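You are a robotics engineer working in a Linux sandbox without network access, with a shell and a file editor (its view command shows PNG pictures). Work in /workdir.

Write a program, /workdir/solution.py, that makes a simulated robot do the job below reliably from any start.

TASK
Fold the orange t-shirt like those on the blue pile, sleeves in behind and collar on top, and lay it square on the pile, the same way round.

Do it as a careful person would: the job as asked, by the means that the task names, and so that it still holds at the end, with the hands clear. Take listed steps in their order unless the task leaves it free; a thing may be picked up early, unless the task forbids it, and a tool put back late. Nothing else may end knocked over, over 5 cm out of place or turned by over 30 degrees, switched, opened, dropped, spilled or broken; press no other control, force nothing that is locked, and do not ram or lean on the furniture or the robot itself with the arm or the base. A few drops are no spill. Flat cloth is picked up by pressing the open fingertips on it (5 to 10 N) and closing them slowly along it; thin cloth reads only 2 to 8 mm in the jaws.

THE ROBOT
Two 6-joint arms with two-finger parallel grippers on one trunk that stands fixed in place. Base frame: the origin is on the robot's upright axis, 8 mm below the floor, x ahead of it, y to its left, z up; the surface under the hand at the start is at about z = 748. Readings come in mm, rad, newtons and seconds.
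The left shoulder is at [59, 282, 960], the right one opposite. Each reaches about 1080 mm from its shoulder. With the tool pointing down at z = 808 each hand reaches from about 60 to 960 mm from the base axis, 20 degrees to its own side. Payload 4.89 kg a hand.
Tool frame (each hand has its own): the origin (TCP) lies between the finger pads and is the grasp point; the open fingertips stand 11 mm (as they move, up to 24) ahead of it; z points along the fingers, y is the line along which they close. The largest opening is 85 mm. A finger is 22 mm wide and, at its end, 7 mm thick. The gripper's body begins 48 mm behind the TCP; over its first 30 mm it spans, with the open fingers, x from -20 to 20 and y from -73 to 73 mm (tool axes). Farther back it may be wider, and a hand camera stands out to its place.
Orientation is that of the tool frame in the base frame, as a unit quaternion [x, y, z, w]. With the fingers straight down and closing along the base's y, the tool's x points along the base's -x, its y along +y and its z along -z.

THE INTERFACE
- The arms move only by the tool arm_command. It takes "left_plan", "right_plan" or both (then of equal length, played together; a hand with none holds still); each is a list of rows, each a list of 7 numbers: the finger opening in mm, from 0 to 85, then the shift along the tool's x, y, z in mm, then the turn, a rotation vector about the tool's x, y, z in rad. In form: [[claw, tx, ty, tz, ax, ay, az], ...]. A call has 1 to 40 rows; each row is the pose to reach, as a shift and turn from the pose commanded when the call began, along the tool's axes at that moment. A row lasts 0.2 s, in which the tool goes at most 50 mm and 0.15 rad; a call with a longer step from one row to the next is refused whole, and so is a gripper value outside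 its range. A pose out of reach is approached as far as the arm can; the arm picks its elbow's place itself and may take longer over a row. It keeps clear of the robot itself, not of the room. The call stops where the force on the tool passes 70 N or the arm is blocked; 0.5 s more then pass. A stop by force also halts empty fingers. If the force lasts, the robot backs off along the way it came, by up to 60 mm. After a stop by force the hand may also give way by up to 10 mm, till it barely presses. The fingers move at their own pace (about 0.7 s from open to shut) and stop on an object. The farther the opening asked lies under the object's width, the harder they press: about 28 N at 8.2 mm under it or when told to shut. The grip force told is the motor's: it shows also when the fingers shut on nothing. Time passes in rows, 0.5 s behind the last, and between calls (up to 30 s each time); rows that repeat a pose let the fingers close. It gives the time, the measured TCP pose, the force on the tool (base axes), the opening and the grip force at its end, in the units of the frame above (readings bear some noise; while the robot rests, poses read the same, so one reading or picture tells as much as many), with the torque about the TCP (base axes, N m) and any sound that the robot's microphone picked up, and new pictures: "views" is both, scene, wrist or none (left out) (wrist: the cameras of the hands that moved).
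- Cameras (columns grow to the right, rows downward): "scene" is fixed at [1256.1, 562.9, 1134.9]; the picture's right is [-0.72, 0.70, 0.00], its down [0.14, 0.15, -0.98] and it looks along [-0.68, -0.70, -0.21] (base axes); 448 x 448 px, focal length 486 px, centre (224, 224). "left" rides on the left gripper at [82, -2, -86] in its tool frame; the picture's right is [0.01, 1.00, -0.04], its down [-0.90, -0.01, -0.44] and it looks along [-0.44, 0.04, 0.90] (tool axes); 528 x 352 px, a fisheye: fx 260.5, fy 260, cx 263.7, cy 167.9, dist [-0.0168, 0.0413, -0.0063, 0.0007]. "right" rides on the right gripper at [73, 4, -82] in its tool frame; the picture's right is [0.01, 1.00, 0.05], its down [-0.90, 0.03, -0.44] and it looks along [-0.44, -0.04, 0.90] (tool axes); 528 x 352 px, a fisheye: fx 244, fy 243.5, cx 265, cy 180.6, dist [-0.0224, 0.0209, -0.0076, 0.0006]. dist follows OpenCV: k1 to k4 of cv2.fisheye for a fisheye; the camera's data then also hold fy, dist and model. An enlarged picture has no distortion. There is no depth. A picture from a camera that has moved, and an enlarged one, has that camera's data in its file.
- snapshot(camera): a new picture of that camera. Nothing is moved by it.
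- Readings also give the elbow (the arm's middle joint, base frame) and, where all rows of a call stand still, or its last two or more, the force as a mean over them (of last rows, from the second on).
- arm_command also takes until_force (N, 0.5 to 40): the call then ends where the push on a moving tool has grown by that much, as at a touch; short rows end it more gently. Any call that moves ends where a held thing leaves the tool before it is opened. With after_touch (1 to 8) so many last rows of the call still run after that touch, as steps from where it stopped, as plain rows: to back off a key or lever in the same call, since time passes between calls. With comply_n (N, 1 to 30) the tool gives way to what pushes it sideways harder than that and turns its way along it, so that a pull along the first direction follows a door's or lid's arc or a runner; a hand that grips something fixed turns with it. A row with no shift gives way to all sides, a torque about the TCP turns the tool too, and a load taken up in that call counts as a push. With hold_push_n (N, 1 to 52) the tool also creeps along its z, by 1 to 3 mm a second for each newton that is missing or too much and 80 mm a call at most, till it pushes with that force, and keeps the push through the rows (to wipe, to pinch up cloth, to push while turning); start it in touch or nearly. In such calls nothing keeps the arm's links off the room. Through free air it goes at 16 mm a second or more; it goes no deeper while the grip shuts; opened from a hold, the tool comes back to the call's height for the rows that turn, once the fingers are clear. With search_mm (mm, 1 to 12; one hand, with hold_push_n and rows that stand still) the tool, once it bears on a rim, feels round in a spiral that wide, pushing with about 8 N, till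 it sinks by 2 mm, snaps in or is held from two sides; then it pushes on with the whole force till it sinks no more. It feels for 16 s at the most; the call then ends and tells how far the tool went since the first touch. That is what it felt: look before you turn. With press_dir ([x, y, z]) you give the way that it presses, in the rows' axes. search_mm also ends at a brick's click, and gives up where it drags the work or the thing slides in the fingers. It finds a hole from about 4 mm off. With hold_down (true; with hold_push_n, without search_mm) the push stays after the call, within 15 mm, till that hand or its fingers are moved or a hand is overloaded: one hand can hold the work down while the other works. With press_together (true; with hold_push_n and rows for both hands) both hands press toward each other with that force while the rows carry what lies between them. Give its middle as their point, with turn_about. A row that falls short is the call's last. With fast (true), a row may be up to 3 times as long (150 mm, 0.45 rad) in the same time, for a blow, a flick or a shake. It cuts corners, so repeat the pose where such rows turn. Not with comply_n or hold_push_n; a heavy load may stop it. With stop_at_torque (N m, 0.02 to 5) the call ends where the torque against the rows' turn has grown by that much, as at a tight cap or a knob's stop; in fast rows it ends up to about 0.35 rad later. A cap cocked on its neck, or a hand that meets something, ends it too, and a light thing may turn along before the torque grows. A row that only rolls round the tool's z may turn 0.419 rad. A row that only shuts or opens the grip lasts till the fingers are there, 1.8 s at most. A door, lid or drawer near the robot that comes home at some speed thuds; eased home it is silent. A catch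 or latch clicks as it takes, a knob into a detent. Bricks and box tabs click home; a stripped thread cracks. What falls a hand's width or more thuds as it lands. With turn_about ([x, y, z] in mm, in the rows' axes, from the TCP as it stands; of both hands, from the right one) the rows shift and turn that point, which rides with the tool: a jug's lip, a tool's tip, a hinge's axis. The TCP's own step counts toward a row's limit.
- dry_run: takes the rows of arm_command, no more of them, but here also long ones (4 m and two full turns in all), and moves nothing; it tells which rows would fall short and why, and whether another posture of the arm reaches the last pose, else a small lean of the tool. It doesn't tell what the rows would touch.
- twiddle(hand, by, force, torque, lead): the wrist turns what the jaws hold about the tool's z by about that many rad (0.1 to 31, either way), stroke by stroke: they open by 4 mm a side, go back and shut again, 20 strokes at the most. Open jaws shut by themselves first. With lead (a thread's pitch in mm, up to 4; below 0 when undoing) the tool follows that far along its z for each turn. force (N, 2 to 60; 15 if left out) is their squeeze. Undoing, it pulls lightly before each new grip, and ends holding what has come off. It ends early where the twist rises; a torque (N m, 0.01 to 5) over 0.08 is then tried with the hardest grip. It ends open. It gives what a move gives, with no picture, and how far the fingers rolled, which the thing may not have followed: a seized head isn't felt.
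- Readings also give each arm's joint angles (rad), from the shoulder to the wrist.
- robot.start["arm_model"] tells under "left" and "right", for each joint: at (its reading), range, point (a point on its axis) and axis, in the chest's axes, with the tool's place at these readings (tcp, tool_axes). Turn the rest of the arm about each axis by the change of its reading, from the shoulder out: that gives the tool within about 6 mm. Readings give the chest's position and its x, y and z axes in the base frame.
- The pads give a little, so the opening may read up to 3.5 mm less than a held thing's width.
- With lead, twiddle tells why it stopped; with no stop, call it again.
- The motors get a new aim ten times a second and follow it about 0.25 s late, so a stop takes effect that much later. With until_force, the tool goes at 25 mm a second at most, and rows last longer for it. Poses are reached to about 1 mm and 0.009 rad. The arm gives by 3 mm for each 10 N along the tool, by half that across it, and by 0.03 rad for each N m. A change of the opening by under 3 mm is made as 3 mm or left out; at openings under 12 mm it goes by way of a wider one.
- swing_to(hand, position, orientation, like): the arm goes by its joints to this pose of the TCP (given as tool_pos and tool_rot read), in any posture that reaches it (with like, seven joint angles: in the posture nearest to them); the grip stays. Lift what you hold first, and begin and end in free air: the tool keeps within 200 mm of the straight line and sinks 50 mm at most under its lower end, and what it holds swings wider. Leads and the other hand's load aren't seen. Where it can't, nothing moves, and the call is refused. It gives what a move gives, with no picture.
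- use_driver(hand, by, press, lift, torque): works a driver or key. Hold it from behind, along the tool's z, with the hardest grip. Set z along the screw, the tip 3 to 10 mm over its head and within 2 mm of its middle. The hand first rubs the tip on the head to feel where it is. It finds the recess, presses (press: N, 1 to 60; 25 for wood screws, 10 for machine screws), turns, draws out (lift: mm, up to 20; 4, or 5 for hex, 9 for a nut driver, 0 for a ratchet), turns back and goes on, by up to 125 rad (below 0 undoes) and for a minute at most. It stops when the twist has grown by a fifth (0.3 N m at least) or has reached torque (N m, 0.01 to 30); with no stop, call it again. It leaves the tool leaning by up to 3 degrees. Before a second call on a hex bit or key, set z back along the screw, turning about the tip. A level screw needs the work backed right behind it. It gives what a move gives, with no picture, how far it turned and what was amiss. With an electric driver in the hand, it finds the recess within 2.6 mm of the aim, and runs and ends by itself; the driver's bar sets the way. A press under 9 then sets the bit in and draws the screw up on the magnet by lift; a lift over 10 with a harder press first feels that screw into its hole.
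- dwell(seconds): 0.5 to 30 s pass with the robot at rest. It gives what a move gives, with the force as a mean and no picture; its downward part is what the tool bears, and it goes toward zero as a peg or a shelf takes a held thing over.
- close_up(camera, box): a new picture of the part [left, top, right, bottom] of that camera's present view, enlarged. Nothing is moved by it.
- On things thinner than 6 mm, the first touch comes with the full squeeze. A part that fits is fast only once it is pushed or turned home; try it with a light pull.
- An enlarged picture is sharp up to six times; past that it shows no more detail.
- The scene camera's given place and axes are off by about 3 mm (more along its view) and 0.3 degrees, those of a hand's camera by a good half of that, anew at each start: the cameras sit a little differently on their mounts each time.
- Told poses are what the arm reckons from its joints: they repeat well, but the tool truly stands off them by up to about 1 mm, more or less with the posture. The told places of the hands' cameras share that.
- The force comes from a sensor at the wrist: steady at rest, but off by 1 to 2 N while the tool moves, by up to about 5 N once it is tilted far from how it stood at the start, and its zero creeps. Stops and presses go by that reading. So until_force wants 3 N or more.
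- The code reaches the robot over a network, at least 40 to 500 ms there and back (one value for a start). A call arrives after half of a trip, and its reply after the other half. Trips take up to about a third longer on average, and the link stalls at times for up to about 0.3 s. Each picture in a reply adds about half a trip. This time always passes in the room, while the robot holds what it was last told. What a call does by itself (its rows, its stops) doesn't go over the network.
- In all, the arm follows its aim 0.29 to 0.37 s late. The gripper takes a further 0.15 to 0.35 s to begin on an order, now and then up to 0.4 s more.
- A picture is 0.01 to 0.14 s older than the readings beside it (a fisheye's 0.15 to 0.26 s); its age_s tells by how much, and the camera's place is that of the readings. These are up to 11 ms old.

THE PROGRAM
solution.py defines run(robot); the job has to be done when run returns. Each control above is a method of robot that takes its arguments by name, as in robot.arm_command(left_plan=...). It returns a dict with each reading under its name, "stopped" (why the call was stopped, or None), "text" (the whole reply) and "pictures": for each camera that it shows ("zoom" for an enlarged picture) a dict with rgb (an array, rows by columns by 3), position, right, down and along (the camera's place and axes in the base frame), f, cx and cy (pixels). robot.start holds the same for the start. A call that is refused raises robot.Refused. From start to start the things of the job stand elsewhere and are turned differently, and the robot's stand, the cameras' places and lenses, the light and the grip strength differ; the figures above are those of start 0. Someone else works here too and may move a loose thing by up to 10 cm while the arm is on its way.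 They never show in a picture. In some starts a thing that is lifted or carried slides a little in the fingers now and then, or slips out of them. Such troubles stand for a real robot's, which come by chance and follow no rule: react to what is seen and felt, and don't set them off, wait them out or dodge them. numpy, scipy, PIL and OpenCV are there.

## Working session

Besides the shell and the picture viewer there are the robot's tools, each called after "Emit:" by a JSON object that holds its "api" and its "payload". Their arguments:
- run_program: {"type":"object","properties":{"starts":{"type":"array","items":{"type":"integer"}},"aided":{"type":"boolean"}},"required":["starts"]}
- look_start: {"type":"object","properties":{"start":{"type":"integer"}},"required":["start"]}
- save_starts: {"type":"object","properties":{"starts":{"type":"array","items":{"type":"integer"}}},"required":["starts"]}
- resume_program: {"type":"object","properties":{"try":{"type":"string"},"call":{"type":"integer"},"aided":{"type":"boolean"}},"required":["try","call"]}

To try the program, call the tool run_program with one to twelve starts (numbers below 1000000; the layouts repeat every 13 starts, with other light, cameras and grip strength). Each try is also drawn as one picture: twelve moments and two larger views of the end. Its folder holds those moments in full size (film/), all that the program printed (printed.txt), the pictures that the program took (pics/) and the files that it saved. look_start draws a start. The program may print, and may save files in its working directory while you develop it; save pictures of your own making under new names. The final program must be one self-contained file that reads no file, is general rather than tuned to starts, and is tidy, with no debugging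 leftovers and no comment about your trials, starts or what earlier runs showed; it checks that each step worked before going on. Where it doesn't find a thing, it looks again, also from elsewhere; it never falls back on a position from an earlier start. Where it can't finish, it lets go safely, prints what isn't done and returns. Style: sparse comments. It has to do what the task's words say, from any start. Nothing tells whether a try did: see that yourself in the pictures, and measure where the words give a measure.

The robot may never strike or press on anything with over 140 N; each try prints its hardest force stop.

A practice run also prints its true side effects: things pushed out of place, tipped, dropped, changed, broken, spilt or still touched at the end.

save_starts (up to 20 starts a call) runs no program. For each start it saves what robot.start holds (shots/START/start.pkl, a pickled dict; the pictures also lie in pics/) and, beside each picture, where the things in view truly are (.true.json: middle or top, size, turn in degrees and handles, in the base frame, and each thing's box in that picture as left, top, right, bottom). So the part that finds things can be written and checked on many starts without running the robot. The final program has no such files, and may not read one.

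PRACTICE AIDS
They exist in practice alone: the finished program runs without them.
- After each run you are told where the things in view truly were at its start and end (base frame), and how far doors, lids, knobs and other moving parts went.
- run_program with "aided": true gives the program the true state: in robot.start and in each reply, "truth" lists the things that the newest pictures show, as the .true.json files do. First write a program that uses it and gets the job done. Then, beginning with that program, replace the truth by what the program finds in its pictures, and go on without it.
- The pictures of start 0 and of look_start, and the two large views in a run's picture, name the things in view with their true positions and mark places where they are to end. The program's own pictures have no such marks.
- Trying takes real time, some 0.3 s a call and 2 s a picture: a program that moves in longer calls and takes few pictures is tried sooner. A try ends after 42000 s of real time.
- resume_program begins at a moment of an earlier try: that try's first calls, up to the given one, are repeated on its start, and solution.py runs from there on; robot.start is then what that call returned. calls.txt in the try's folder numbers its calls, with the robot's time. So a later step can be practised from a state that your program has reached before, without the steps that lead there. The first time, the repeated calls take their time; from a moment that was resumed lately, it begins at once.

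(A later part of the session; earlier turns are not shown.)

```bash
cd /workdir; cat src/h_job.py
```

```text
# ---------------------------------------------------------------- the job

STATIONS = np.array([-360.0, -285.0, -210.0, -140.0, -90.0])  # places along the shirt, from its collar


class Job:
    """Each step begins with a fresh look. The shirt is folded face down, with its collar toward the robot."""

    def __init__(self, robot):
        self.bench = Bench()
        self.arms = Arms(robot, self.bench)
        self.eyes = Eyes(robot, self.arms, self.bench)
        self.hands = Hands(self.arms, self.bench)
        self.step, self.sides, self.half = self.survey, [], None
        self.heap_turned, self.flaws = False, {}
        self.shakes = self.strokes = self.lifts = self.fresh_starts = 0

    def survey(self):
        self.eyes.find_bench()
        self.half = self.bench.pile.size[1] / 2 - 1
        self.step = self.spread

    def look(self, height=5.0):
        sight = self.eyes.look(height)
        if np.mean(self.bench.pile.inside(sight.cloth) > 0) > 0.08:
            self.step = self.inspect
            raise Setback("the shirt has come to lie on the pile")
        return sight

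    def spread(self):
        sight = self.look()
        frame = sight.fit(PATTERN)
        known = sight.match(frame) > 0.3
        collar = known and sight.match(frame, SHOULDERS) > 0.55
        hem = (known and sight.match(frame, HEM) > 0.5) or (collar and abs(frame.angle) < 0.8 and sight.cut.sum() > 30)
        face_up = collar and sight.neckline(frame) > 0.21
        cover = np.sort(sight.inside(frame.place(TRUNK)))
        flat = collar and sight.match(frame) > 0.55 and cover[0] > -25 and cover[1] > max(6 - 2 * self.shakes, -12)
        pleats = 2 * BODY - sum(sight.edges(frame, STATIONS[:3]).values())
        askew = wrap(np.pi - frame.angle)
        mark(f"m={sight.match(frame):.2f} h={sight.match(frame, HEM):.2f} s={sight.match(frame, SHOULDERS):.2f} n={sight.neckline(frame):.2f} t={sight.inside(frame.place(TRUNK)).min():.0f}\n", (frame.place(PATTERN), (0, 255, 0), 1))
        if face_up and abs(frame.angle) > 0.8:
            self.hands.swivel(sight, -frame.angle)
        elif collar and not face_up and abs(askew) < 0.5 and self.smooth(sight, frame, pleats):
            return
        elif flat and not face_up and abs(askew) < 0.5:
            self.sides = []
            self.fold_side(sight, sight.spine(self.half, []))
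        elif flat and not face_up and abs(askew) < 1.5:
            self.hands.swivel(sight, askew)
        elif hem and abs(frame.angle) < 1.9:
            self.shake_out(sight, frame, [(-LENGTH, BODY), (-LENGTH, -BODY)], 1)
        elif collar and abs(askew) < 1.5:
            self.shake_out(sight, frame, [(-42, 125), (-42, -125)], -1)
        else:
            self.open_heap(sight)

    def smooth(self, sight, frame, pleats):
        """Strokes the shirt apart if lengthwise pleats take that much from its width at the stations."""
        if self.strokes < 2 and np.median(pleats) > 11 and pleats.max() < 90:
            for a in (*STATIONS[np.argsort(-pleats)], *STATIONS[3:]):
                spots = [(a, side * (min(edge[0], BODY + 30) - 45)) for side, edge in sight.edges(frame, [a]).items()]
                legs = self.hands.plan_stretch(frame.place(spots), pleats.max() + 16)
                if legs:
                    mark("smooth", (frame.place(spots), (255, 0, 0), 5))
                    self.strokes += 1
                    self.hands.slide(legs)
                    return True
        return False

    def open_heap(self, sight):
        arms, hands, tips = self.arms, self.hands, sight.tips()
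        frame = Frame(sight.middle, 0.0)
        if norm(tips[0] - tips[1]) < 330 and not self.heap_turned:
            after = Frame(np.array([140.0, self.bench.lane]), wrap(np.pi / 2 - bearing(tips[0] - tips[1])))
            legs = arms.easiest([way for h in HANDS for way in hands.plan_slide({h: sight.middle}, frame, after, 85.0)])
            self.heap_turned = True
            if legs:
                return hands.slide(legs, 50.0)
        if sight.area > 55000:
            sleeve, corners = sight.sleeve(), sight.near_corners()
            if sleeve is not None and self.shakes % 4 < 3:
                tips = sleeve
            elif self.shakes % 2 and norm(corners[0] - corners[1]) > 170:
                tips = corners
        self.shake_out(sight, frame, frame.own(tips), 0)

    def shake_out(self, sight, frame, points, inward):
        """Hangs the shirt up by two points of the frame and lays it out again.

        Inward is 1 at the hem, -1 at the shoulders and 0 where the points are just the ends of a bundle.
        """
        hands = self.hands
        points = np.array(points, float)
        grips = frame.own(np.array([sight.snap(p, INSET) for p in frame.place(points)]))
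        mark(f"hold {inward}", (frame.place(grips), (255, 0, 0), 5))

        def from_edge(f):
            """How far the points lie from the bench's edge or, less a finger's room, from the things on it."""
            room = self.bench.grid.sample(self.bench.room, f.place(points))
            return min(f.place(points)[:, 0].min(), room.min() - 15)

        def spots(f):
            pair = f.place(grips)
            return dict(zip(HANDS, pair[np.argsort(-self.bench.world(xyz(pair, 0.0))[:, 1] - pair[:, 1])]))

        def spare(f):
            return min(self.arms.spare(h, p) for h, p in spots(f).items())

        def plan(f):
            if from_edge(f) > 14 and spare(f) > 0:
                middle = f.place(frame.own(sight.middle))
                return hands.plan_hold(spots(f), {h: inward * towards(f.angle) if inward else unit(middle - p)
                                                  for h, p in spots(f).items()})

        legs = plan(frame)
        if legs is None:
            return hands.bring(sight, frame, lambda f: max(0, 50 - spare(f)) + 2 * max(0, 45 - from_edge(f)), plan)
        widest = {1: 2 * (BODY - INSET) + 6, -1: 260.0, 0: 500.0}[inward]
        hands.lay_out(hands.hold_up(legs, widest), 450.0)
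        self.heap_turned, self.shakes, self.strokes = False, self.shakes + 1, 0

    def fold_on(self):
        """Checks the side folds by the shirt's width, and makes the next fold."""
        sight = self.look(8.0)
        for sides in (self.sides, self.sides[:-1]):
            frame = sight.spine(self.half, sides)
            waist, chest = sight.edges(frame, range(-240, -401, -40)), sight.edges(frame, range(-70, -191, -30))
            misfit = waist[1] + waist[-1] - (2 * BODY - len(sides) * (BODY - self.half))
            mark(f"{misfit.round().astype(int).tolist()}{[chest[s].max() for s in sides]}\n".replace(" ", ""), (frame.place([(a, b * self.half) for a in range(0, -440, -8) for b in (-1, 0, 1)]), (0, 255, 0), 1))
            if sides and np.sort(abs(misfit))[-2] < 32 and all(chest[side].max() < self.half + 35 for side in sides):
                self.sides = sides
                return (self.fold_side if len(sides) < 2 else self.fold_half)(sight, frame)
        self.step = self.spread

    def fold_side(self, sight, frame):
        hands, moves = self.hands, {}
        wide = sum(np.clip(sight.edges(frame, [-70])[side][0] - self.half, -8, 15) for side in self.sides)
        grips = ((-128, 235), 16.0 + 8 * len(self.sides), 8 - 1.2 * wide), ((22 - LENGTH, BODY), 11.0, -8)
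        for side in {1, -1} - set(self.sides):
            moves[side] = []
            for point, height, slack in grips:
                a, b = frame.own(sight.snap(frame.place(np.multiply(point, [1, side])), INSET))
                moves[side].append(((a, b), (a, side * (2 * self.half + slack) - b), height))

        def paths(f, side):
            return [arc(f.place(start), f.place(end), height) for start, end, height in moves[side]]

        def lack(f):
            return max(0, 45 - max(hands.reach(paths(f, side)) for side in moves)) + 0.6 * max(0, 20 - f.origin[0])

        def plan(f, slack=0.5):
            for side in sorted(moves, key=lambda side: -hands.reach(paths(f, side))):
                legs = hands.plan_fold(paths(f, side), opening=32.0, slack=slack)
                if legs:
                    return side, legs

        square = plan(frame)
        found = square or plan(frame, 1.5)
        if found is None:
            mark("bring")
            return hands.bring(sight, frame, lack, plan, lambda f: plan(f, 1.5))
        pull = None if square or hands.pulls else hands.plan_pull(sight, frame, lack, plan)
        if pull:
            mark("bring2")
            return hands.slide(pull)
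        mark("side", ([found[1][k][h].tip for h in HANDS for k in (2, -1)], (255, 0, 0), 5))
        self.sides.append(found[0])
        self.step = self.fold_on
        if hands.fold(found[1], 12.0, 1.7, doubled=12.0) and len(self.sides) == 2:
            hands.pat(frame, [(-55, self.half - 36, 5), (-55, 36 - self.half, 5), (-132, -22, 7), (-132, 22, 7)])

    def fold_half(self, sight, frame):
        hands, hem = self.hands, sight.hem(frame)
        across = [side * (edge[0] - 16) for side, edge in sight.edges(frame, [-75]).items()]
        starts = np.array([(np.clip(sight.extent(frame, (-90, b), (1, 0)) - 103, -55, -28), b) for b in across])
        ends = hem + starts * [-1, 1] - [20, np.mean(across)]

        def paths(f, drag):
            return [arc(f.place(start), f.place(end), 22.0, drag) for start, end in zip(starts, ends)]

        def drags(f):
            """The pulls that bring the hem within reach, best first; the fold should stay on the bench."""
            crease = f.place(hem + [200, 0])[0]
            return sorted(np.arange(0.0, crease + 40, 15.0), key=lambda drag: max(0, 45 - hands.reach(paths(f, drag)))
                          + 0.3 * abs(crease - drag - 90))

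        def lack(f):
            return max(0, 20 - hands.reach(paths(f, drags(f)[0]))) + 2 * max(0, 55 - f.place(starts)[:, 0].min())

        def plan(f):
            for drag in drags(f)[:4] if f.place(starts)[:, 0].min() > 33 else ():
                legs = hands.plan_fold(paths(f, drag), opening=46.0, dip=0.15, slack=0.3)
                if legs:
                    return legs, f._replace(origin=f.place(drag * unit((starts - ends).mean(0))))

        def drift():
            off = self.eyes.glance(drawn.place(hem)).hem(drawn) - hem
            mark(f"drift {off.round()}"); peek(hands, "top", ("scene", "left", "right"))
            return turned(off, drawn.angle) * (abs(off) < [70, 35]).all()

        found = plan(frame)
        if found is None:
            mark("bring")
            return hands.bring(sight, frame, lack, plan)
        mark("half", (frame.place(np.vstack([starts, ends])), (255, 0, 0), 5))
        legs, drawn = found
        self.step = self.press
        if not hands.fold(legs, 28.0, 2.8, drift=drift):
            self.step = self.fold_on

    def press(self):
        """Checks the folded shirt's shape, and presses its creases."""
        sight, pile = self.look(12.0), self.bench.pile
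        packet = sight.oblong(pile.angle)
        mark(f"{packet.size.round()} {packet.angle:.2f} {sight.area / packet.size.prod():.2f}")
        if packet.size[0] > LENGTH - 60:
            self.step = self.fold_on
            return
        if (packet.size > pile.size + 45).any():
            return self.start_over(sight, 0.0)
        crease = 20 - packet.size[0] / 2
        self.step = self.put_on_pile
        self.hands.pat(packet, [(crease, -48, 8), (crease, 48, 8), (20, 35, 11), (20, -35, 11)])

    def put_on_pile(self):
        self.eyes.look_at_pile()
        hands, sight, pile = self.hands, self.look(12.0), self.bench.pile
        mark(str(sight.flaws(pile, HANGING)))
        if self.fresh_starts < 2 and not sight.cut.any() and sum(sight.flaws(pile, HANGING).values()) > 2:
            return self.start_over(sight, 0.0)
        packet = sight.oblong(pile.angle)
        frame = Frame(packet.middle, packet.angle)
        mark(f"{packet.size.round()} {frame.angle:.2f}"); peek(hands, "packet", ("scene",))
        side, along = -np.sign(pile.own(frame.origin)[1]), frame.own(sight.middle)[0] - 4
        edge = np.array([along, side * sight.edges(frame, along + np.arange(-12, 13, 6))[side].max()])

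        def lack(f):
            ahead, aside = abs(pile.own(f.origin))
            return max(0, ahead - 25) + 2 * max(0, 290 - aside) + 300 * max(0, abs(wrap(f.angle - pile.angle)) - 0.1)

        def plan(f):
            return lack(f) < 40 and hands.plan_stack(f, edge, BITE + 10 * min(self.lifts, 1))

        legs = plan(frame)
        if not legs:
            mark("bring")
            return hands.bring(sight, frame, lack, plan, thickness=25.0)
        self.step, self.lifts = self.press, self.lifts + 1
        hands.stack(legs, 4.6 if self.lifts < 3 else 1.0)
        self.step = self.inspect
        length, width = pile.size / 2
        spots = [(along, side * (width - 48), 12), (length - 38, side * 42, 8), (length - 38, -side * 42, 8)]
        hands.pat(pile, spots, pile.height)

    def inspect(self):
        self.step, pile = self.press, self.bench.pile
        sight, moved = self.eyes.look_on_pile()
        final(self, sight)
        outline = pile.own(sight.outline)
        off = abs(np.array([outline.max(0), -outline.min(0)]) - pile.size / 2).max()
        self.flaws = sight.flaws(pile)
        if moved or off > 24:
            self.flaws["it is not in line with the pile"] = 20 if moved else off - 24
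        mark(str(self.flaws))
        if sum(self.flaws.values()) > 4 and (self.fresh_starts < 2 or off > 60):
            return self.start_over(sight, pile.height)
        self.step = None

    def start_over(self, sight, floor):
        print("The fold is not neat enough; opening the shirt again.")
        self.hands.pick_up(sight, floor)
        self.step, self.shakes, self.lifts, self.fresh_starts = self.spread, 0, 0, self.fresh_starts + 1
        self.hands.put_down()
        if floor:
            self.eyes.look_at_pile()

    def withdraw(self):
        arms = self.arms
        for move in (self.hands.put_down, lambda: self.hands.jaws(HANDS, 60.0),
                     lambda: arms.move({h: arms.rest(h) for h in HANDS}, tolerance=25)):
            with contextlib.suppress(Setback, arms.robot.Refused):
                move()


def run(robot):
    job, setbacks = Job(robot), 0
    for _ in range(85):
        try:
            job.hands.put_down()
            job.step()
        except (Setback, ValueError, robot.Refused) as trouble:
            print(f"Setback: {trouble}")
            setbacks += 1
        if job.step is None or setbacks > 15 or job.arms.knocks > 2:
            break
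    job.withdraw()
    if job.step:
        print(f"Not done: the shirt does not lie folded on the pile; gave up at the step '{job.step.__name__}'.")
    elif job.flaws:
        print(f"Not quite done: the folded shirt lies on the pile, but {' and '.join(job.flaws)}.")
    else:
        print("Done: the folded shirt lies square on the pile.")
```

```bash
cd /workdir; cat src/a_geo.py src/c_arms.py
```

```text
"""Spreads the crumpled orange t-shirt face down, folds it and lays it on the blue pile."""
import contextlib
import itertools
from collections import namedtuple

import cv2
import numpy as np
from scipy import ndimage
from scipy.spatial import ConvexHull, cKDTree
from scipy.spatial.transform import Rotation as Rot

HANDS = ("left", "right")
OTHER = {"left": "right", "right": "left"}
SIDE = {"left": 1.0, "right": -1.0}
UP = np.array([0.0, 0.0, 1.0])


class Setback(Exception):
    """A step did not work; the job goes on from a fresh look."""


def norm(v):
    return np.linalg.norm(v, axis=-1)


def unit(v):
    v = np.asarray(v, float)
    return v / (norm(v)[..., None] + 1e-9)


def towards(angle):
    return np.stack([np.cos(angle), np.sin(angle)], -1)


def bearing(v):
    return np.arctan2(v[..., 1], v[..., 0])


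def left_of(v):
    return np.stack([-v[..., 1], v[..., 0]], -1)


def wrap(angle, period=2 * np.pi):
    return (angle + period / 2) % period - period / 2


def turned(v, angle):
    return v * np.cos(angle) + left_of(v) * np.sin(angle)


def xyz(p, z):
    p = np.asarray(p, float)
    return np.concatenate([p[..., :2], np.broadcast_to(z, p.shape[:-1])[..., None]], -1)


def project(pic, points):
    d = np.asarray(points, float) - pic["position"]
    x, y, z = d @ pic["right"], d @ pic["down"], d @ pic["along"]
    if pic.get("model") == "fisheye":
        r = np.hypot(x, y) + 1e-9
        t = np.arctan2(r, z)
        scale = t * np.polyval([*pic["dist"][::-1], 1.0], t * t) / r
    else:
        scale = 1 / np.maximum(z, 1e-3)
    return np.stack([pic["cx"] + pic["f"] * x * scale,
                     pic["cy"] + pic.get("fy", pic["f"]) * y * scale], -1)


Aim = namedtuple("Aim", "tip yaw claw lean dip", defaults=(None,) * 5)
LEANS = np.array(list(itertools.product((-0.2, 0, 0.14, 0.27, 0.39, 0.5, 0.6, 0.7, 0.9, 1.15),
                                        (-0.45, -0.2, 0, 0.2, 0.45))))
PINCH_LEANS = np.array(list(itertools.product(np.linspace(-0.72, 0.72, 13), (-0.07, 0, 0.07, 0.14))))


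class Arms:
    """Moves the fingertips in the bench's frame and picks leans that keep the arms clear.

    A leg maps a hand to its Aim; it may also give "step" (mm a row) or "rows" (at least so many).
    An Aim with a dip is a pinch: its jaws roll only as far as that lean, which lowers the outer finger.
    """

    def __init__(self, robot, bench):
        self.robot, self.bench, self.reply = robot, bench, robot.start
        self.claw = {h: float(np.clip(self.opening(h), 0, 85)) for h in HANDS}
        self.sent = {h: self.measured(h) for h in HANDS}
        self.bias, self.margin, self.knocks = dict.fromkeys(HANDS, 0.0), -5.0, 0

    def opening(self, hand):
        return self.reply[hand + "_opening"]

    def holds(self, hand):
        return self.claw[hand] == 0 and self.opening(hand) > 1.0

    def measured(self, hand):
        return np.array(self.reply[hand + "_tool_pos"], float), Rot.from_quat(self.reply[hand + "_tool_rot"])

    def now(self, hand):
        tcp, rot = self.sent[hand]
        axes = rot.as_matrix()
        lean = unit(axes[:2, 2]) * np.arccos(np.clip(-axes[2, 2], -1, 1))
        tip = tcp - tip_to_tcp(axes) - self.bias[hand] * UP
        ahead = heading(hand, tip)
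        yaw = ahead + wrap(-(orient(ahead, lean).inv() * rot).as_rotvec()[2])
        return Aim(self.bench.local(tip), yaw - self.bench.angle, self.claw[hand], turned(lean, -self.bench.angle))

    def pose(self, hand, tip, yaw, lean):
        rot = orient(yaw + self.bench.angle, turned(np.asarray(lean, float), self.bench.angle))
        return self.bench.world(tip) + self.bias[hand] * UP + tip_to_tcp(rot.as_matrix()), rot

    def ahead(self, hand, p):
        return heading(hand, self.bench.world(xyz(p, 0.0))) - self.bench.angle

    def spare(self, hand, p):
        """How much farther than p the hand could reach on the bench."""
        return 1045.0 - norm((self.bench.world(xyz(p, 0.0)) - BASE[hand])[..., :2])

    def shape(self, hand, tip, yaw, lean):
        tcp, rot = self.pose(hand, tip, yaw, lean)
        balls, excess = arm_shape(hand, tcp, rot.as_matrix())
        balls = self.bench.local(balls)
        return balls, excess + self.bench.intrusion(balls[..., 1:, :], RADII[1:])

    def postures(self, hand, aim):
        """The leans that serve the aim, each with the arm's balls, its fault and its effort."""
        effort = 0.0
        if aim.lean is not None:
            lean = np.array([aim.lean], float)
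        elif aim.dip is None:
            lean = turned(LEANS, self.ahead(hand, aim.tip))
        else:
            roll = aim.dip @ left_of(towards(aim.yaw))
            lean = turned(PINCH_LEANS * [1, np.copysign(1, roll)] + [0, roll], aim.yaw)
            effort = 60 * PINCH_LEANS[:, 1] ** 2
        return lean, *self.shape(hand, aim.tip, aim.yaw, lean), effort + norm(lean) ** 2 * (1.0 if aim.tip[2] < 70 else 0.3)

    def cost(self, hand, aim):
        _, _, fault, effort = self.postures(hand, aim)
        return (2.0 * fault + effort).min()

    def waypoints(self, legs, at):
        points = []
        for leg in legs:
            goal = {}
            for h in HANDS:
                aim = leg.get(h, Aim())
                goal[h] = Aim(*(a if b is None else b for a, b in zip(at[h][:3], aim)), *aim[3:])
            apart = np.linspace(*(aims["left"].tip - aims["right"].tip for aims in (at, goal)), 20)
            count = int(np.ceil(max(1, norm(apart[-1] - apart[0]) / max(45, 0.8 * norm(apart).min()),
                                    *(norm(goal[h].tip - at[h].tip) / 135 for h in HANDS),
                                    *(abs(goal[h].yaw - at[h].yaw) / 0.7 for h in HANDS))))
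            for k in np.arange(1, count + 1) / count:
                points.append({**leg, **{h: Aim(at[h].tip + k * (goal[h].tip - at[h].tip),
                                                at[h].yaw + k * (goal[h].yaw - at[h].yaw), goal[h].claw,
                                                goal[h].lean if k == 1 else None, goal[h].dip) for h in HANDS}})
            at = points[-1]
        return points

    def plan(self, legs, start=None):
        """The waypoints with their leans, the worst fault (mm) that remains on the way, and its cost."""
        start = start or {h: self.now(h) for h in HANDS}
        points = self.waypoints(legs, start)
        before, leans = start, [[np.array([start[h].lean], float) for h in HANDS]]
        total, steps, faults = np.zeros((1, 1)), [], []
        for point in points:
            options, balls, excess, effort, change = [], [], [], [], []
            for h, earlier in zip(HANDS, leans[-1]):
                lean, shape, fault, strain = self.postures(h, point[h])
                way = norm(point[h].tip - before[h].tip) + 0.3 * norm(point[OTHER[h]].tip - before[OTHER[h]].tip)
                options.append(lean)
                balls.append(shape.reshape(-1, 3).astype(np.float32))
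                excess.append(fault)
                effort.append(strain)
                change.append(norm(earlier[:, None] - lean) ** 2 * 150 / (way + 3))
            overlap = self.margin - self.gaps(*balls)
            fault = excess[0][:, None] + excess[1] + np.maximum(overlap, 0)
            first = total[:, None, :] + change[0][:, :, None]
            second = first.min(0)[:, :, None] + change[1][None]
            total = second.min(1) + effort[0][:, None] + effort[1] + 2.0 * fault + 0.015 * np.maximum(overlap + 20, 0)
            steps.append((first.argmin(0), second.argmin(1)))
            faults.append(fault)
            leans.append(options)
            before = point
        i, j = np.unravel_index(total.argmin(), total.shape)
        worst = 0.0
        for point, options, fault, (first, second) in list(zip(points, leans[1:], faults, steps))[::-1]:
            worst = max(worst, fault[i, j])
            for h, lean in zip(HANDS, (options[0][i], options[1][j])):
                point[h] = point[h]._replace(lean=lean)
            j = second[i, j]
            i = first[i, j]
        return [start] + points, worst, total.min()

    @staticmethod
    def gaps(a, b):
        """The least room between the arms, for each posture of the one and of the other."""
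        n = len(RADII)
        apart = np.sqrt(np.maximum((a * a).sum(1)[:, None] + (b * b).sum(1) - 2 * a @ b.T, 0))
        gap = (apart.reshape(len(a), -1, n) - BERTHS).min(2)
        return (gap.reshape(-1, n, gap.shape[1]) - BERTHS[:, None]).min(1)

    def easiest(self, ways):
        """Of several lists of legs, the one that suits the arms best, or None if none is clear."""
        scored = [(cost, legs) for legs in ways for _, fault, cost in [self.plan(legs)] if fault < 6]
        return min(scored, key=lambda item: item[0])[1] if scored else None

    def rest(self, hand):
        """A place where an idle hand is out of the other's way."""
        for x, y in ((420, 470), (420, 400), (420, 330), (480, 280)):
            tip = xyz(self.bench.local(np.array([x, y * SIDE[hand], 0.0])), 330.0)
            if self.shape(hand, tip, self.ahead(hand, tip), [0.0, 0.0])[1] == 0:
                break
        return Aim(tip, self.ahead(hand, tip))

    def rows(self, points, step):
        rows = []
        for index, (a, b) in enumerate(zip(points, points[1:])):
            gap = min(self.gaps(*(self.shape(h, e[h].tip, e[h].yaw, e[h].lean)[0] for h in HANDS)).min() for e in (a, b))
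            count, ways = b.get("rows", 1), []
            for h in HANDS:
                (p, r), (q, s) = (self.pose(h, e[h].tip, e[h].yaw, e[h].lean) for e in (a, b))
                ways.append(norm(q - p))
                count = max(count, norm(b[h].tip - a[h].tip) / b.get("step", step), (r.inv() * s).magnitude() / 0.135)
            # A row is cut short where one arm steps into the room that the other is just leaving.
            count = max(count, max(ways) / 46.5, min(ways) / max(gap - self.margin, 12))
            count = int(np.ceil(count - 1e-6))
            for k in np.arange(1, count + 1) / count:
                poses = {h: self.pose(h, *(a[h][i] + k * (b[h][i] - a[h][i]) for i in (0, 1, 3))) for h in HANDS}
                rows.append({"after": index, **{h: (*poses[h], b[h].claw) for h in HANDS}})
        return rows

    def move(self, *legs, then=(), step=45.0, tolerance=12.0, **options):
        """Goes along the legs, leaning so that those of then can follow. False if a touch or a lost grip ends it."""
        points, fault, _ = self.plan([*legs, *({**leg, "later": True} for leg in then)])
        if fault > tolerance:
            raise Setback(f"the arms have no clear way, by {fault:.0f} mm")
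        rows = self.rows([point for point in points if "later" not in point], step)
        for _ in range(len(rows) // 40 + 5):
            holding = [h for h in HANDS if self.holds(h)]
            why = self.send(rows[:40], options)
            played = np.argmin([sum(norm(row[h][0] - self.sent[h][0]) for h in HANDS) for row in rows[:40]]) if why else 40
            rows = rows[played:]
            if not rows:
                return True
            if not why or ("left the tool" in why and all(self.holds(h) for h in holding)):
                continue
            if "left the tool" in why or "as much as was asked" in why:
                return False
            if "out of reach" not in why:
                self.back_off(points[rows[0]["after"]::-1])
            break
        raise Setback(why)

    def back_off(self, points):
        """After a knock, goes back by the waypoints that were passed."""
        self.knocks += 1
        points = [{h: point[h]._replace(claw=self.claw[h]) for h in HANDS} for point in points]
        self.send(self.rows([{h: self.now(h) for h in HANDS}, *points], 30.0)[:40], {})

    def send(self, rows, options):
        """Plays the rows and tells what stopped them, if anything."""
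        plans = {}
        for h in HANDS:
            origin, back = self.sent[h][0], self.sent[h][1].inv()
            plan = np.array([[c, *back.apply(p - origin), *(back * r).as_rotvec()] for p, r, c in (row[h] for row in rows)])
            if np.abs(plan - [self.claw[h], 0, 0, 0, 0, 0, 0]).max() > 1e-3 or (h == "right" and not plans):
                plans[h + "_plan"] = plan.tolist()
        self.reply = self.robot.arm_command(**plans, **options)
        why, text = self.reply["stopped"], self.reply["text"]
        if not why and "out of reach" in text and max(norm(rows[-1][h][0] - self.measured(h)[0]) for h in HANDS) > 7:
            why = "a pose is out of reach"
        if why and "the other arm" in text:
            self.margin += 7.0
        for h in HANDS:
            (p, r, claw), (q, s) = rows[-1][h], self.measured(h)
            if why:
                self.sent[h] = (q, s)
                shut = 0 in (self.claw[h], *(row[h][2] for row in rows)) and self.opening(h) < 14
                self.claw[h] = 0.0 if shut else float(np.clip(self.opening(h), 0, 85))
            else:
                pull = 0.5 if h + "_plan" in plans and self.bench.local(q)[2] > 60 and not self.holds(h) else 0.0
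                self.sent[h] = (p + pull * (q - p), r * Rot.from_rotvec(pull * (r.inv() * s).as_rotvec()))
                self.claw[h] = claw
        return why
```

```bash
cd /workdir; cat src/b_kin.py; sed -n 1,200p src/d_see.py
```

```text
# ---------------------------------------------------------------- arms

BASE = {h: np.array([60.0, 420.0 * SIDE[h], 960.0]) for h in HANDS}
UPPER_ARM, FOREARM, OFFSET, WRIST, TOOL, FINGER = 425.0, 392.0, 138.0, 100.0, 242.0, 23.5
# Balls round the fingers (3), camera, gripper (2), wrist (5), forearm (3), elbow (2), upper arm.
RADII = np.array([16, 24, 24, 26, 42, 44, 62, 64, 66, 56, 62, 50, 50, 50, 70, 83, 60.0])
BERTHS = np.r_[40, 44, 44, 30, RADII[4:]].astype(np.float32)  # toward the other arm, with room for open fingers


def heading(hand, p):
    """The direction of the arm's plane when its wrist stands over p."""
    d = np.asarray(p, float)[..., :2] - BASE[hand][:2]
    return bearing(d) + SIDE[hand] * np.arcsin(np.minimum(1.0, OFFSET / norm(d)))


def orient(yaw, lean):
    """Fingers down, the camera looking along yaw, then leaned so that they point toward lean."""
    lean = np.asarray(lean, float)
    return Rot.from_rotvec(xyz(-left_of(lean), 0.0)) * Rot.from_euler("z", yaw) * Rot.from_quat([0, 1, 0, 0])


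def tip_to_tcp(axes):
    """From the place where the shut fingertips would touch a table to the TCP."""
    x, y, z = axes[..., 0], axes[..., 1], axes[..., 2]
    corner = xyz(8.0 * x * np.tanh(x[..., 2:] / 0.2), 11.0 * abs(x[..., 2]) + 4.0 * abs(y[..., 2]))
    return corner - FINGER * z


def arm_shape(hand, tcp, axes):
    """The balls' middles, and by how many mm the pose lies outside the arm's easy range."""
    x, y, z = axes[..., 0], axes[..., 1], axes[..., 2]
    wrist = tcp - TOOL * z
    angle = heading(hand, wrist)
    ahead, across = xyz(towards(angle), 0.0), xyz(left_of(towards(angle)), 0.0)
    bend = np.cross(z, across)
    knuckle = wrist - WRIST * unit(bend)
    out = SIDE[hand] * across
    shoulder = BASE[hand] - OFFSET * out
    span = knuckle - shoulder
    length, forward = norm(span), (span * ahead).sum(-1)
    rise = np.arctan2(span[..., 2], forward) + np.arccos(
        np.clip((UPPER_ARM ** 2 + length ** 2 - FOREARM ** 2) / (2 * UPPER_ARM * length), -1, 1))
    elbow = shoulder + UPPER_ARM * (np.cos(rise)[..., None] * ahead + np.sin(rise)[..., None] * UP)
    a, b = knuckle + 127 * out, elbow + 130 * out
    balls = np.stack([tcp + 7 * z, tcp - 45 * z + 30 * y, tcp - 45 * z - 30 * y, tcp + 84 * x - 96 * z,
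                      tcp - 90 * z, tcp - 160 * z, wrist, knuckle, knuckle - 20 * unit(bend), (knuckle + a) / 2, a,
                      *(a + k * (b - a) for k in (0.25, 0.5, 0.75)), b, elbow, (elbow + shoulder) / 2], -2)
    roll = np.arctan2((x * across).sum(-1), (y * across).sum(-1))
    excess = [length - 806, 300 - length, 170 - forward, 200 * (0.45 - norm(bend)), 100 * (abs(roll) - 2.85)]
    return balls, np.maximum(excess, 0).sum(0)


# ---------------------------------------------------------------- seeing

class Grid:
    """A raster over the bench: rows run away from the front edge (u), columns to the left (v)."""

    def __init__(self, low, high, cell):
        self.low, self.cell = np.array(low, float), cell
        self.points = np.stack(np.meshgrid(*(np.arange(a, b, cell) for a, b in zip(low, high)), indexing="ij"), -1)
        self.shape = self.points.shape[:2]

    def sample(self, image, points, order=1):
        index = (np.asarray(points)[..., :2] - self.low) / self.cell
        values = ndimage.map_coordinates(image, index.reshape(-1, 2).T, order=order, mode="nearest")
        return values.reshape(index.shape[:-1])

    def depth(self, mask):
        """The distance inside the mask's outline, negative outside."""
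        inside, outside = (cv2.distanceTransform(m.astype(np.uint8), cv2.DIST_L2, 5) for m in (mask, ~mask))
        return (np.minimum(inside, 1e3) - np.minimum(outside, 1e3)) * self.cell

    def outline(self, mask):
        """Points round the mask, 3 mm apart, counterclockwise."""
        loops = cv2.findContours(mask.astype(np.uint8), cv2.RETR_EXTERNAL, cv2.CHAIN_APPROX_NONE)[0]
        loop = max(loops, key=cv2.contourArea)[:, 0, ::-1] * self.cell + self.low
        return resample(ndimage.gaussian_filter1d(loop, 1.5, axis=0, mode="wrap"), 3.0)


def resample(loop, spacing):
    if (left_of(loop) * np.roll(loop, -1, 0)).sum() < 0:
        loop = loop[::-1]
    loop = np.vstack([loop, loop[:1]])
    way = np.r_[0, np.cumsum(norm(np.diff(loop, axis=0)))]
    at = np.linspace(0, way[-1], max(8, int(way[-1] / spacing)), endpoint=False)
    return np.stack([np.interp(at, way, c) for c in loop.T], -1)


def blur(image, sigma):
    return cv2.GaussianBlur(image.astype(np.float32), (0, 0), sigma)


def warmth(rgb):
    return (rgb[..., 0] - rgb[..., 2]) / (rgb[..., 0] + rgb[..., 2] + 12.0)


def largest(mask):
    labels, count = ndimage.label(mask)
    if not count:
        return mask
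    return ndimage.binary_fill_holes(labels == 1 + np.bincount(labels.ravel())[1:].argmax())


def patch(tint, seen, cell, share):
    """The largest patch whose tint stands out from the bench's."""
    ground = np.median(tint[seen])
    level = blur(np.where(seen, tint, ground), 22 / cell)
    core = largest(level > (ground + 2 * level.max()) / 3)
    away = ndimage.distance_transform_edt(~core) * cell
    around = seen & (away < 90) & (tint < (ground + level.max()) / 2)
    if level.max() < ground + 0.1 or not around.any():
        return np.zeros_like(seen)
    ground = np.median(tint[around])
    mask = seen & (tint > ground + share * (np.median(tint[core]) - ground))
    mask = ndimage.binary_opening(mask, iterations=2)
    return largest(ndimage.binary_propagation(core & mask, mask=mask))


class Bench:
    """The bench's frame (u from its front edge inward, v to the left, height over it) and what stands on it."""

    def __init__(self):
        self.origin, self.angle = np.array([0.0, 0.0, 748.0]), 0.0
        self.grid = Grid((-200, -760), (640, 760), 2.0)
        self.clutter = np.zeros(self.grid.shape, bool)
        self.pile = self.end = None
        self.skyline = {}
        self.room, self.lane, self.lane_width = None, 0.0, 0.0

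    def world(self, p):
        p = np.asarray(p, float)
        return xyz(turned(p[..., :2], self.angle), p[..., 2]) + self.origin

    def local(self, p):
        p = p - self.origin
        return xyz(turned(p[..., :2], -self.angle), p[..., 2])

    def from_above(self, pic, grid, height):
        """The picture laid on a level plane, and where the hand's own fingers leave that plane in view."""
        points = self.world(xyz(grid.points, height))
        px = project(pic, points).astype(np.float32)
        rows, columns = pic["rgb"].shape[:2]
        ray = points - pic["position"]
        seen = ((px > 1) & (px < [columns - 2, rows - 2])).all(-1) & (unit(ray) @ pic["along"] > 0.5)
        eye, ray = (pic["position"] - pic["tcp"]) @ pic["axes"], ray @ pic["axes"]
        _, y, z = np.moveaxis(eye + ray * (13 - eye[0]) / np.minimum(ray[..., :1], -1e-3), -1, 0)
        seen &= (z > 27 - pic["opening"] / 9) | (abs(y) > pic["opening"] / 2 + 20 + np.maximum(-5 - z, 0))
        return cv2.remap(pic["rgb"], px[..., 0], px[..., 1], cv2.INTER_LINEAR).astype(np.float32), seen

    def map_obstacles(self):
        grid = self.grid
        labels, _ = ndimage.label(self.clutter)
        tall = np.r_[0, np.minimum(np.sqrt(np.bincount(labels.ravel())[1:]) * grid.cell * 0.8, 100)][labels]
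        tall[self.pile.inside(grid.points) > -5] = self.pile.height
        self.room = -grid.depth(tall > 0)
        u, v = grid.points[:, 0, 0], grid.points[0, :, 1]
        free = np.where(abs(v) < 130, self.room[(u > 0) & (u < 420)].min(0), -1e3)
        self.lane, self.lane_width = v[free.argmax()], max(2 * free.max(), 300.0)
        for radius in np.unique(RADII):
            disc = cv2.getStructuringElement(cv2.MORPH_ELLIPSE, (int(0.8 * radius) | 1,) * 2)
            self.skyline[radius] = cv2.dilate(tall.astype(np.uint8), disc)

    def intrusion(self, balls, radii):
        """How deep the balls reach into the bench, the things on it, or the space beyond the pile."""
        u, v, z = np.moveaxis(balls, -1, 0)
        floor = np.zeros_like(z)
        if self.skyline:
            floor = np.stack([self.grid.sample(self.skyline[r], balls[..., k, :], 0) for k, r in enumerate(radii)], -1)
        depth = np.minimum(floor + 10.0 + radii - z, u + radii + 10)
        if self.end:
            aside, before = np.sign(self.end) * (self.end - v), -55 - u
            apart = np.where((aside > 0) & (before > 0), np.hypot(aside, before), np.maximum(aside, before))
            depth = np.maximum(depth, radii - apart)
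        return np.maximum(depth.max(-1), 0)


def find_edge(views, grid):
    """The bench's front edge, a long line between warm floor and grey top: its normal's angle and offset."""
    spots, slopes = [], []
    for rgb, seen in views:
        slope = -np.stack(np.gradient(blur(warmth(rgb), 1.5)), -1)
        size, way = norm(slope), unit(slope) * grid.cell
        crest = (size > 0.012) & ndimage.binary_erosion(seen, iterations=6)
        for k in (1, -1):
            crest &= size >= grid.sample(size, grid.points + k * way)
        spots.append(grid.points[crest])
        slopes.append(unit(slope[crest]))
    spots, slopes = np.vstack(spots), np.vstack(slopes)
    best = (0, 0.0, 0.0)
    for angle in np.arange(-1.2, 1.2, 0.01):
        votes, bins = np.histogram(spots[slopes @ towards(angle) > 0.95] @ towards(angle), np.arange(-100, 1100, 4))
        votes = np.convolve(votes, [1, 1, 1], "same")
        best = max(best, (votes.max(), angle, bins[votes.argmax()] + 2.0))
    votes, angle, offset = best
    if votes * grid.cell < 400:
        return None
    for band in (12, 7):
        line = spots[(abs(spots @ towards(angle) - offset) < band) & (slopes @ towards(angle) > 0.9)]
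        angle += wrap(bearing(np.linalg.eigh(np.cov(line.T))[1][:, 0]) - angle, np.pi)
        offset = line.mean(0) @ towards(angle)
    return angle, offset


def find_clutter(rgb, region, cell):
    light = np.log(blur(rgb, 1.2) + 30)
    sharp = np.sqrt(sum(g ** 2 for g in np.gradient(light, axis=(0, 1)))).max(-1)
    mask = ndimage.binary_fill_holes(ndimage.binary_closing((sharp > 0.05) & region, iterations=3))
    labels, _ = ndimage.label(mask)
    return mask & (np.bincount(labels.ravel())[labels] * cell ** 2 > 700)


class Oblong(namedtuple("Oblong", "middle angle size height")):
    """A folded shirt: angle points to its collar, size is (length, width)."""

    def own(self, points):
        return turned(points - self.middle, -self.angle)

    def place(self, points):
        return turned(np.asarray(points, float), self.angle) + self.middle

    def inside(self, points):
        return (self.size / 2 - abs(self.own(points))).min(-1)


def fit_oblong(outline, height):
    """Squares up on the straight sides; the collar is the end with the notch."""
    sides = unit(np.roll(outline, -6, 0) - np.roll(outline, 6, 0))
    angle = np.angle(np.exp(4j * bearing(sides)).sum()) / 4
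    for _ in range(3):
        off = wrap(bearing(sides) - angle, np.pi / 2)
        angle += off[abs(off) < max(0.15, np.median(abs(off)))].mean()

    def notch(a):
        p = turned(outline, -a)
        p = p - (p.max(0) + p.min(0)) / 2
        return p[:, 0].max() - p[(p[:, 0] > 0) & (abs(p[:, 1]) < 20), 0].mean()

    angle = wrap(max(angle + np.arange(4) * np.pi / 2, key=notch))
    p = turned(outline, -angle)
    return Oblong(turned((p.max(0) + p.min(0)) / 2, angle), angle, np.ptp(p, axis=0), height)
```

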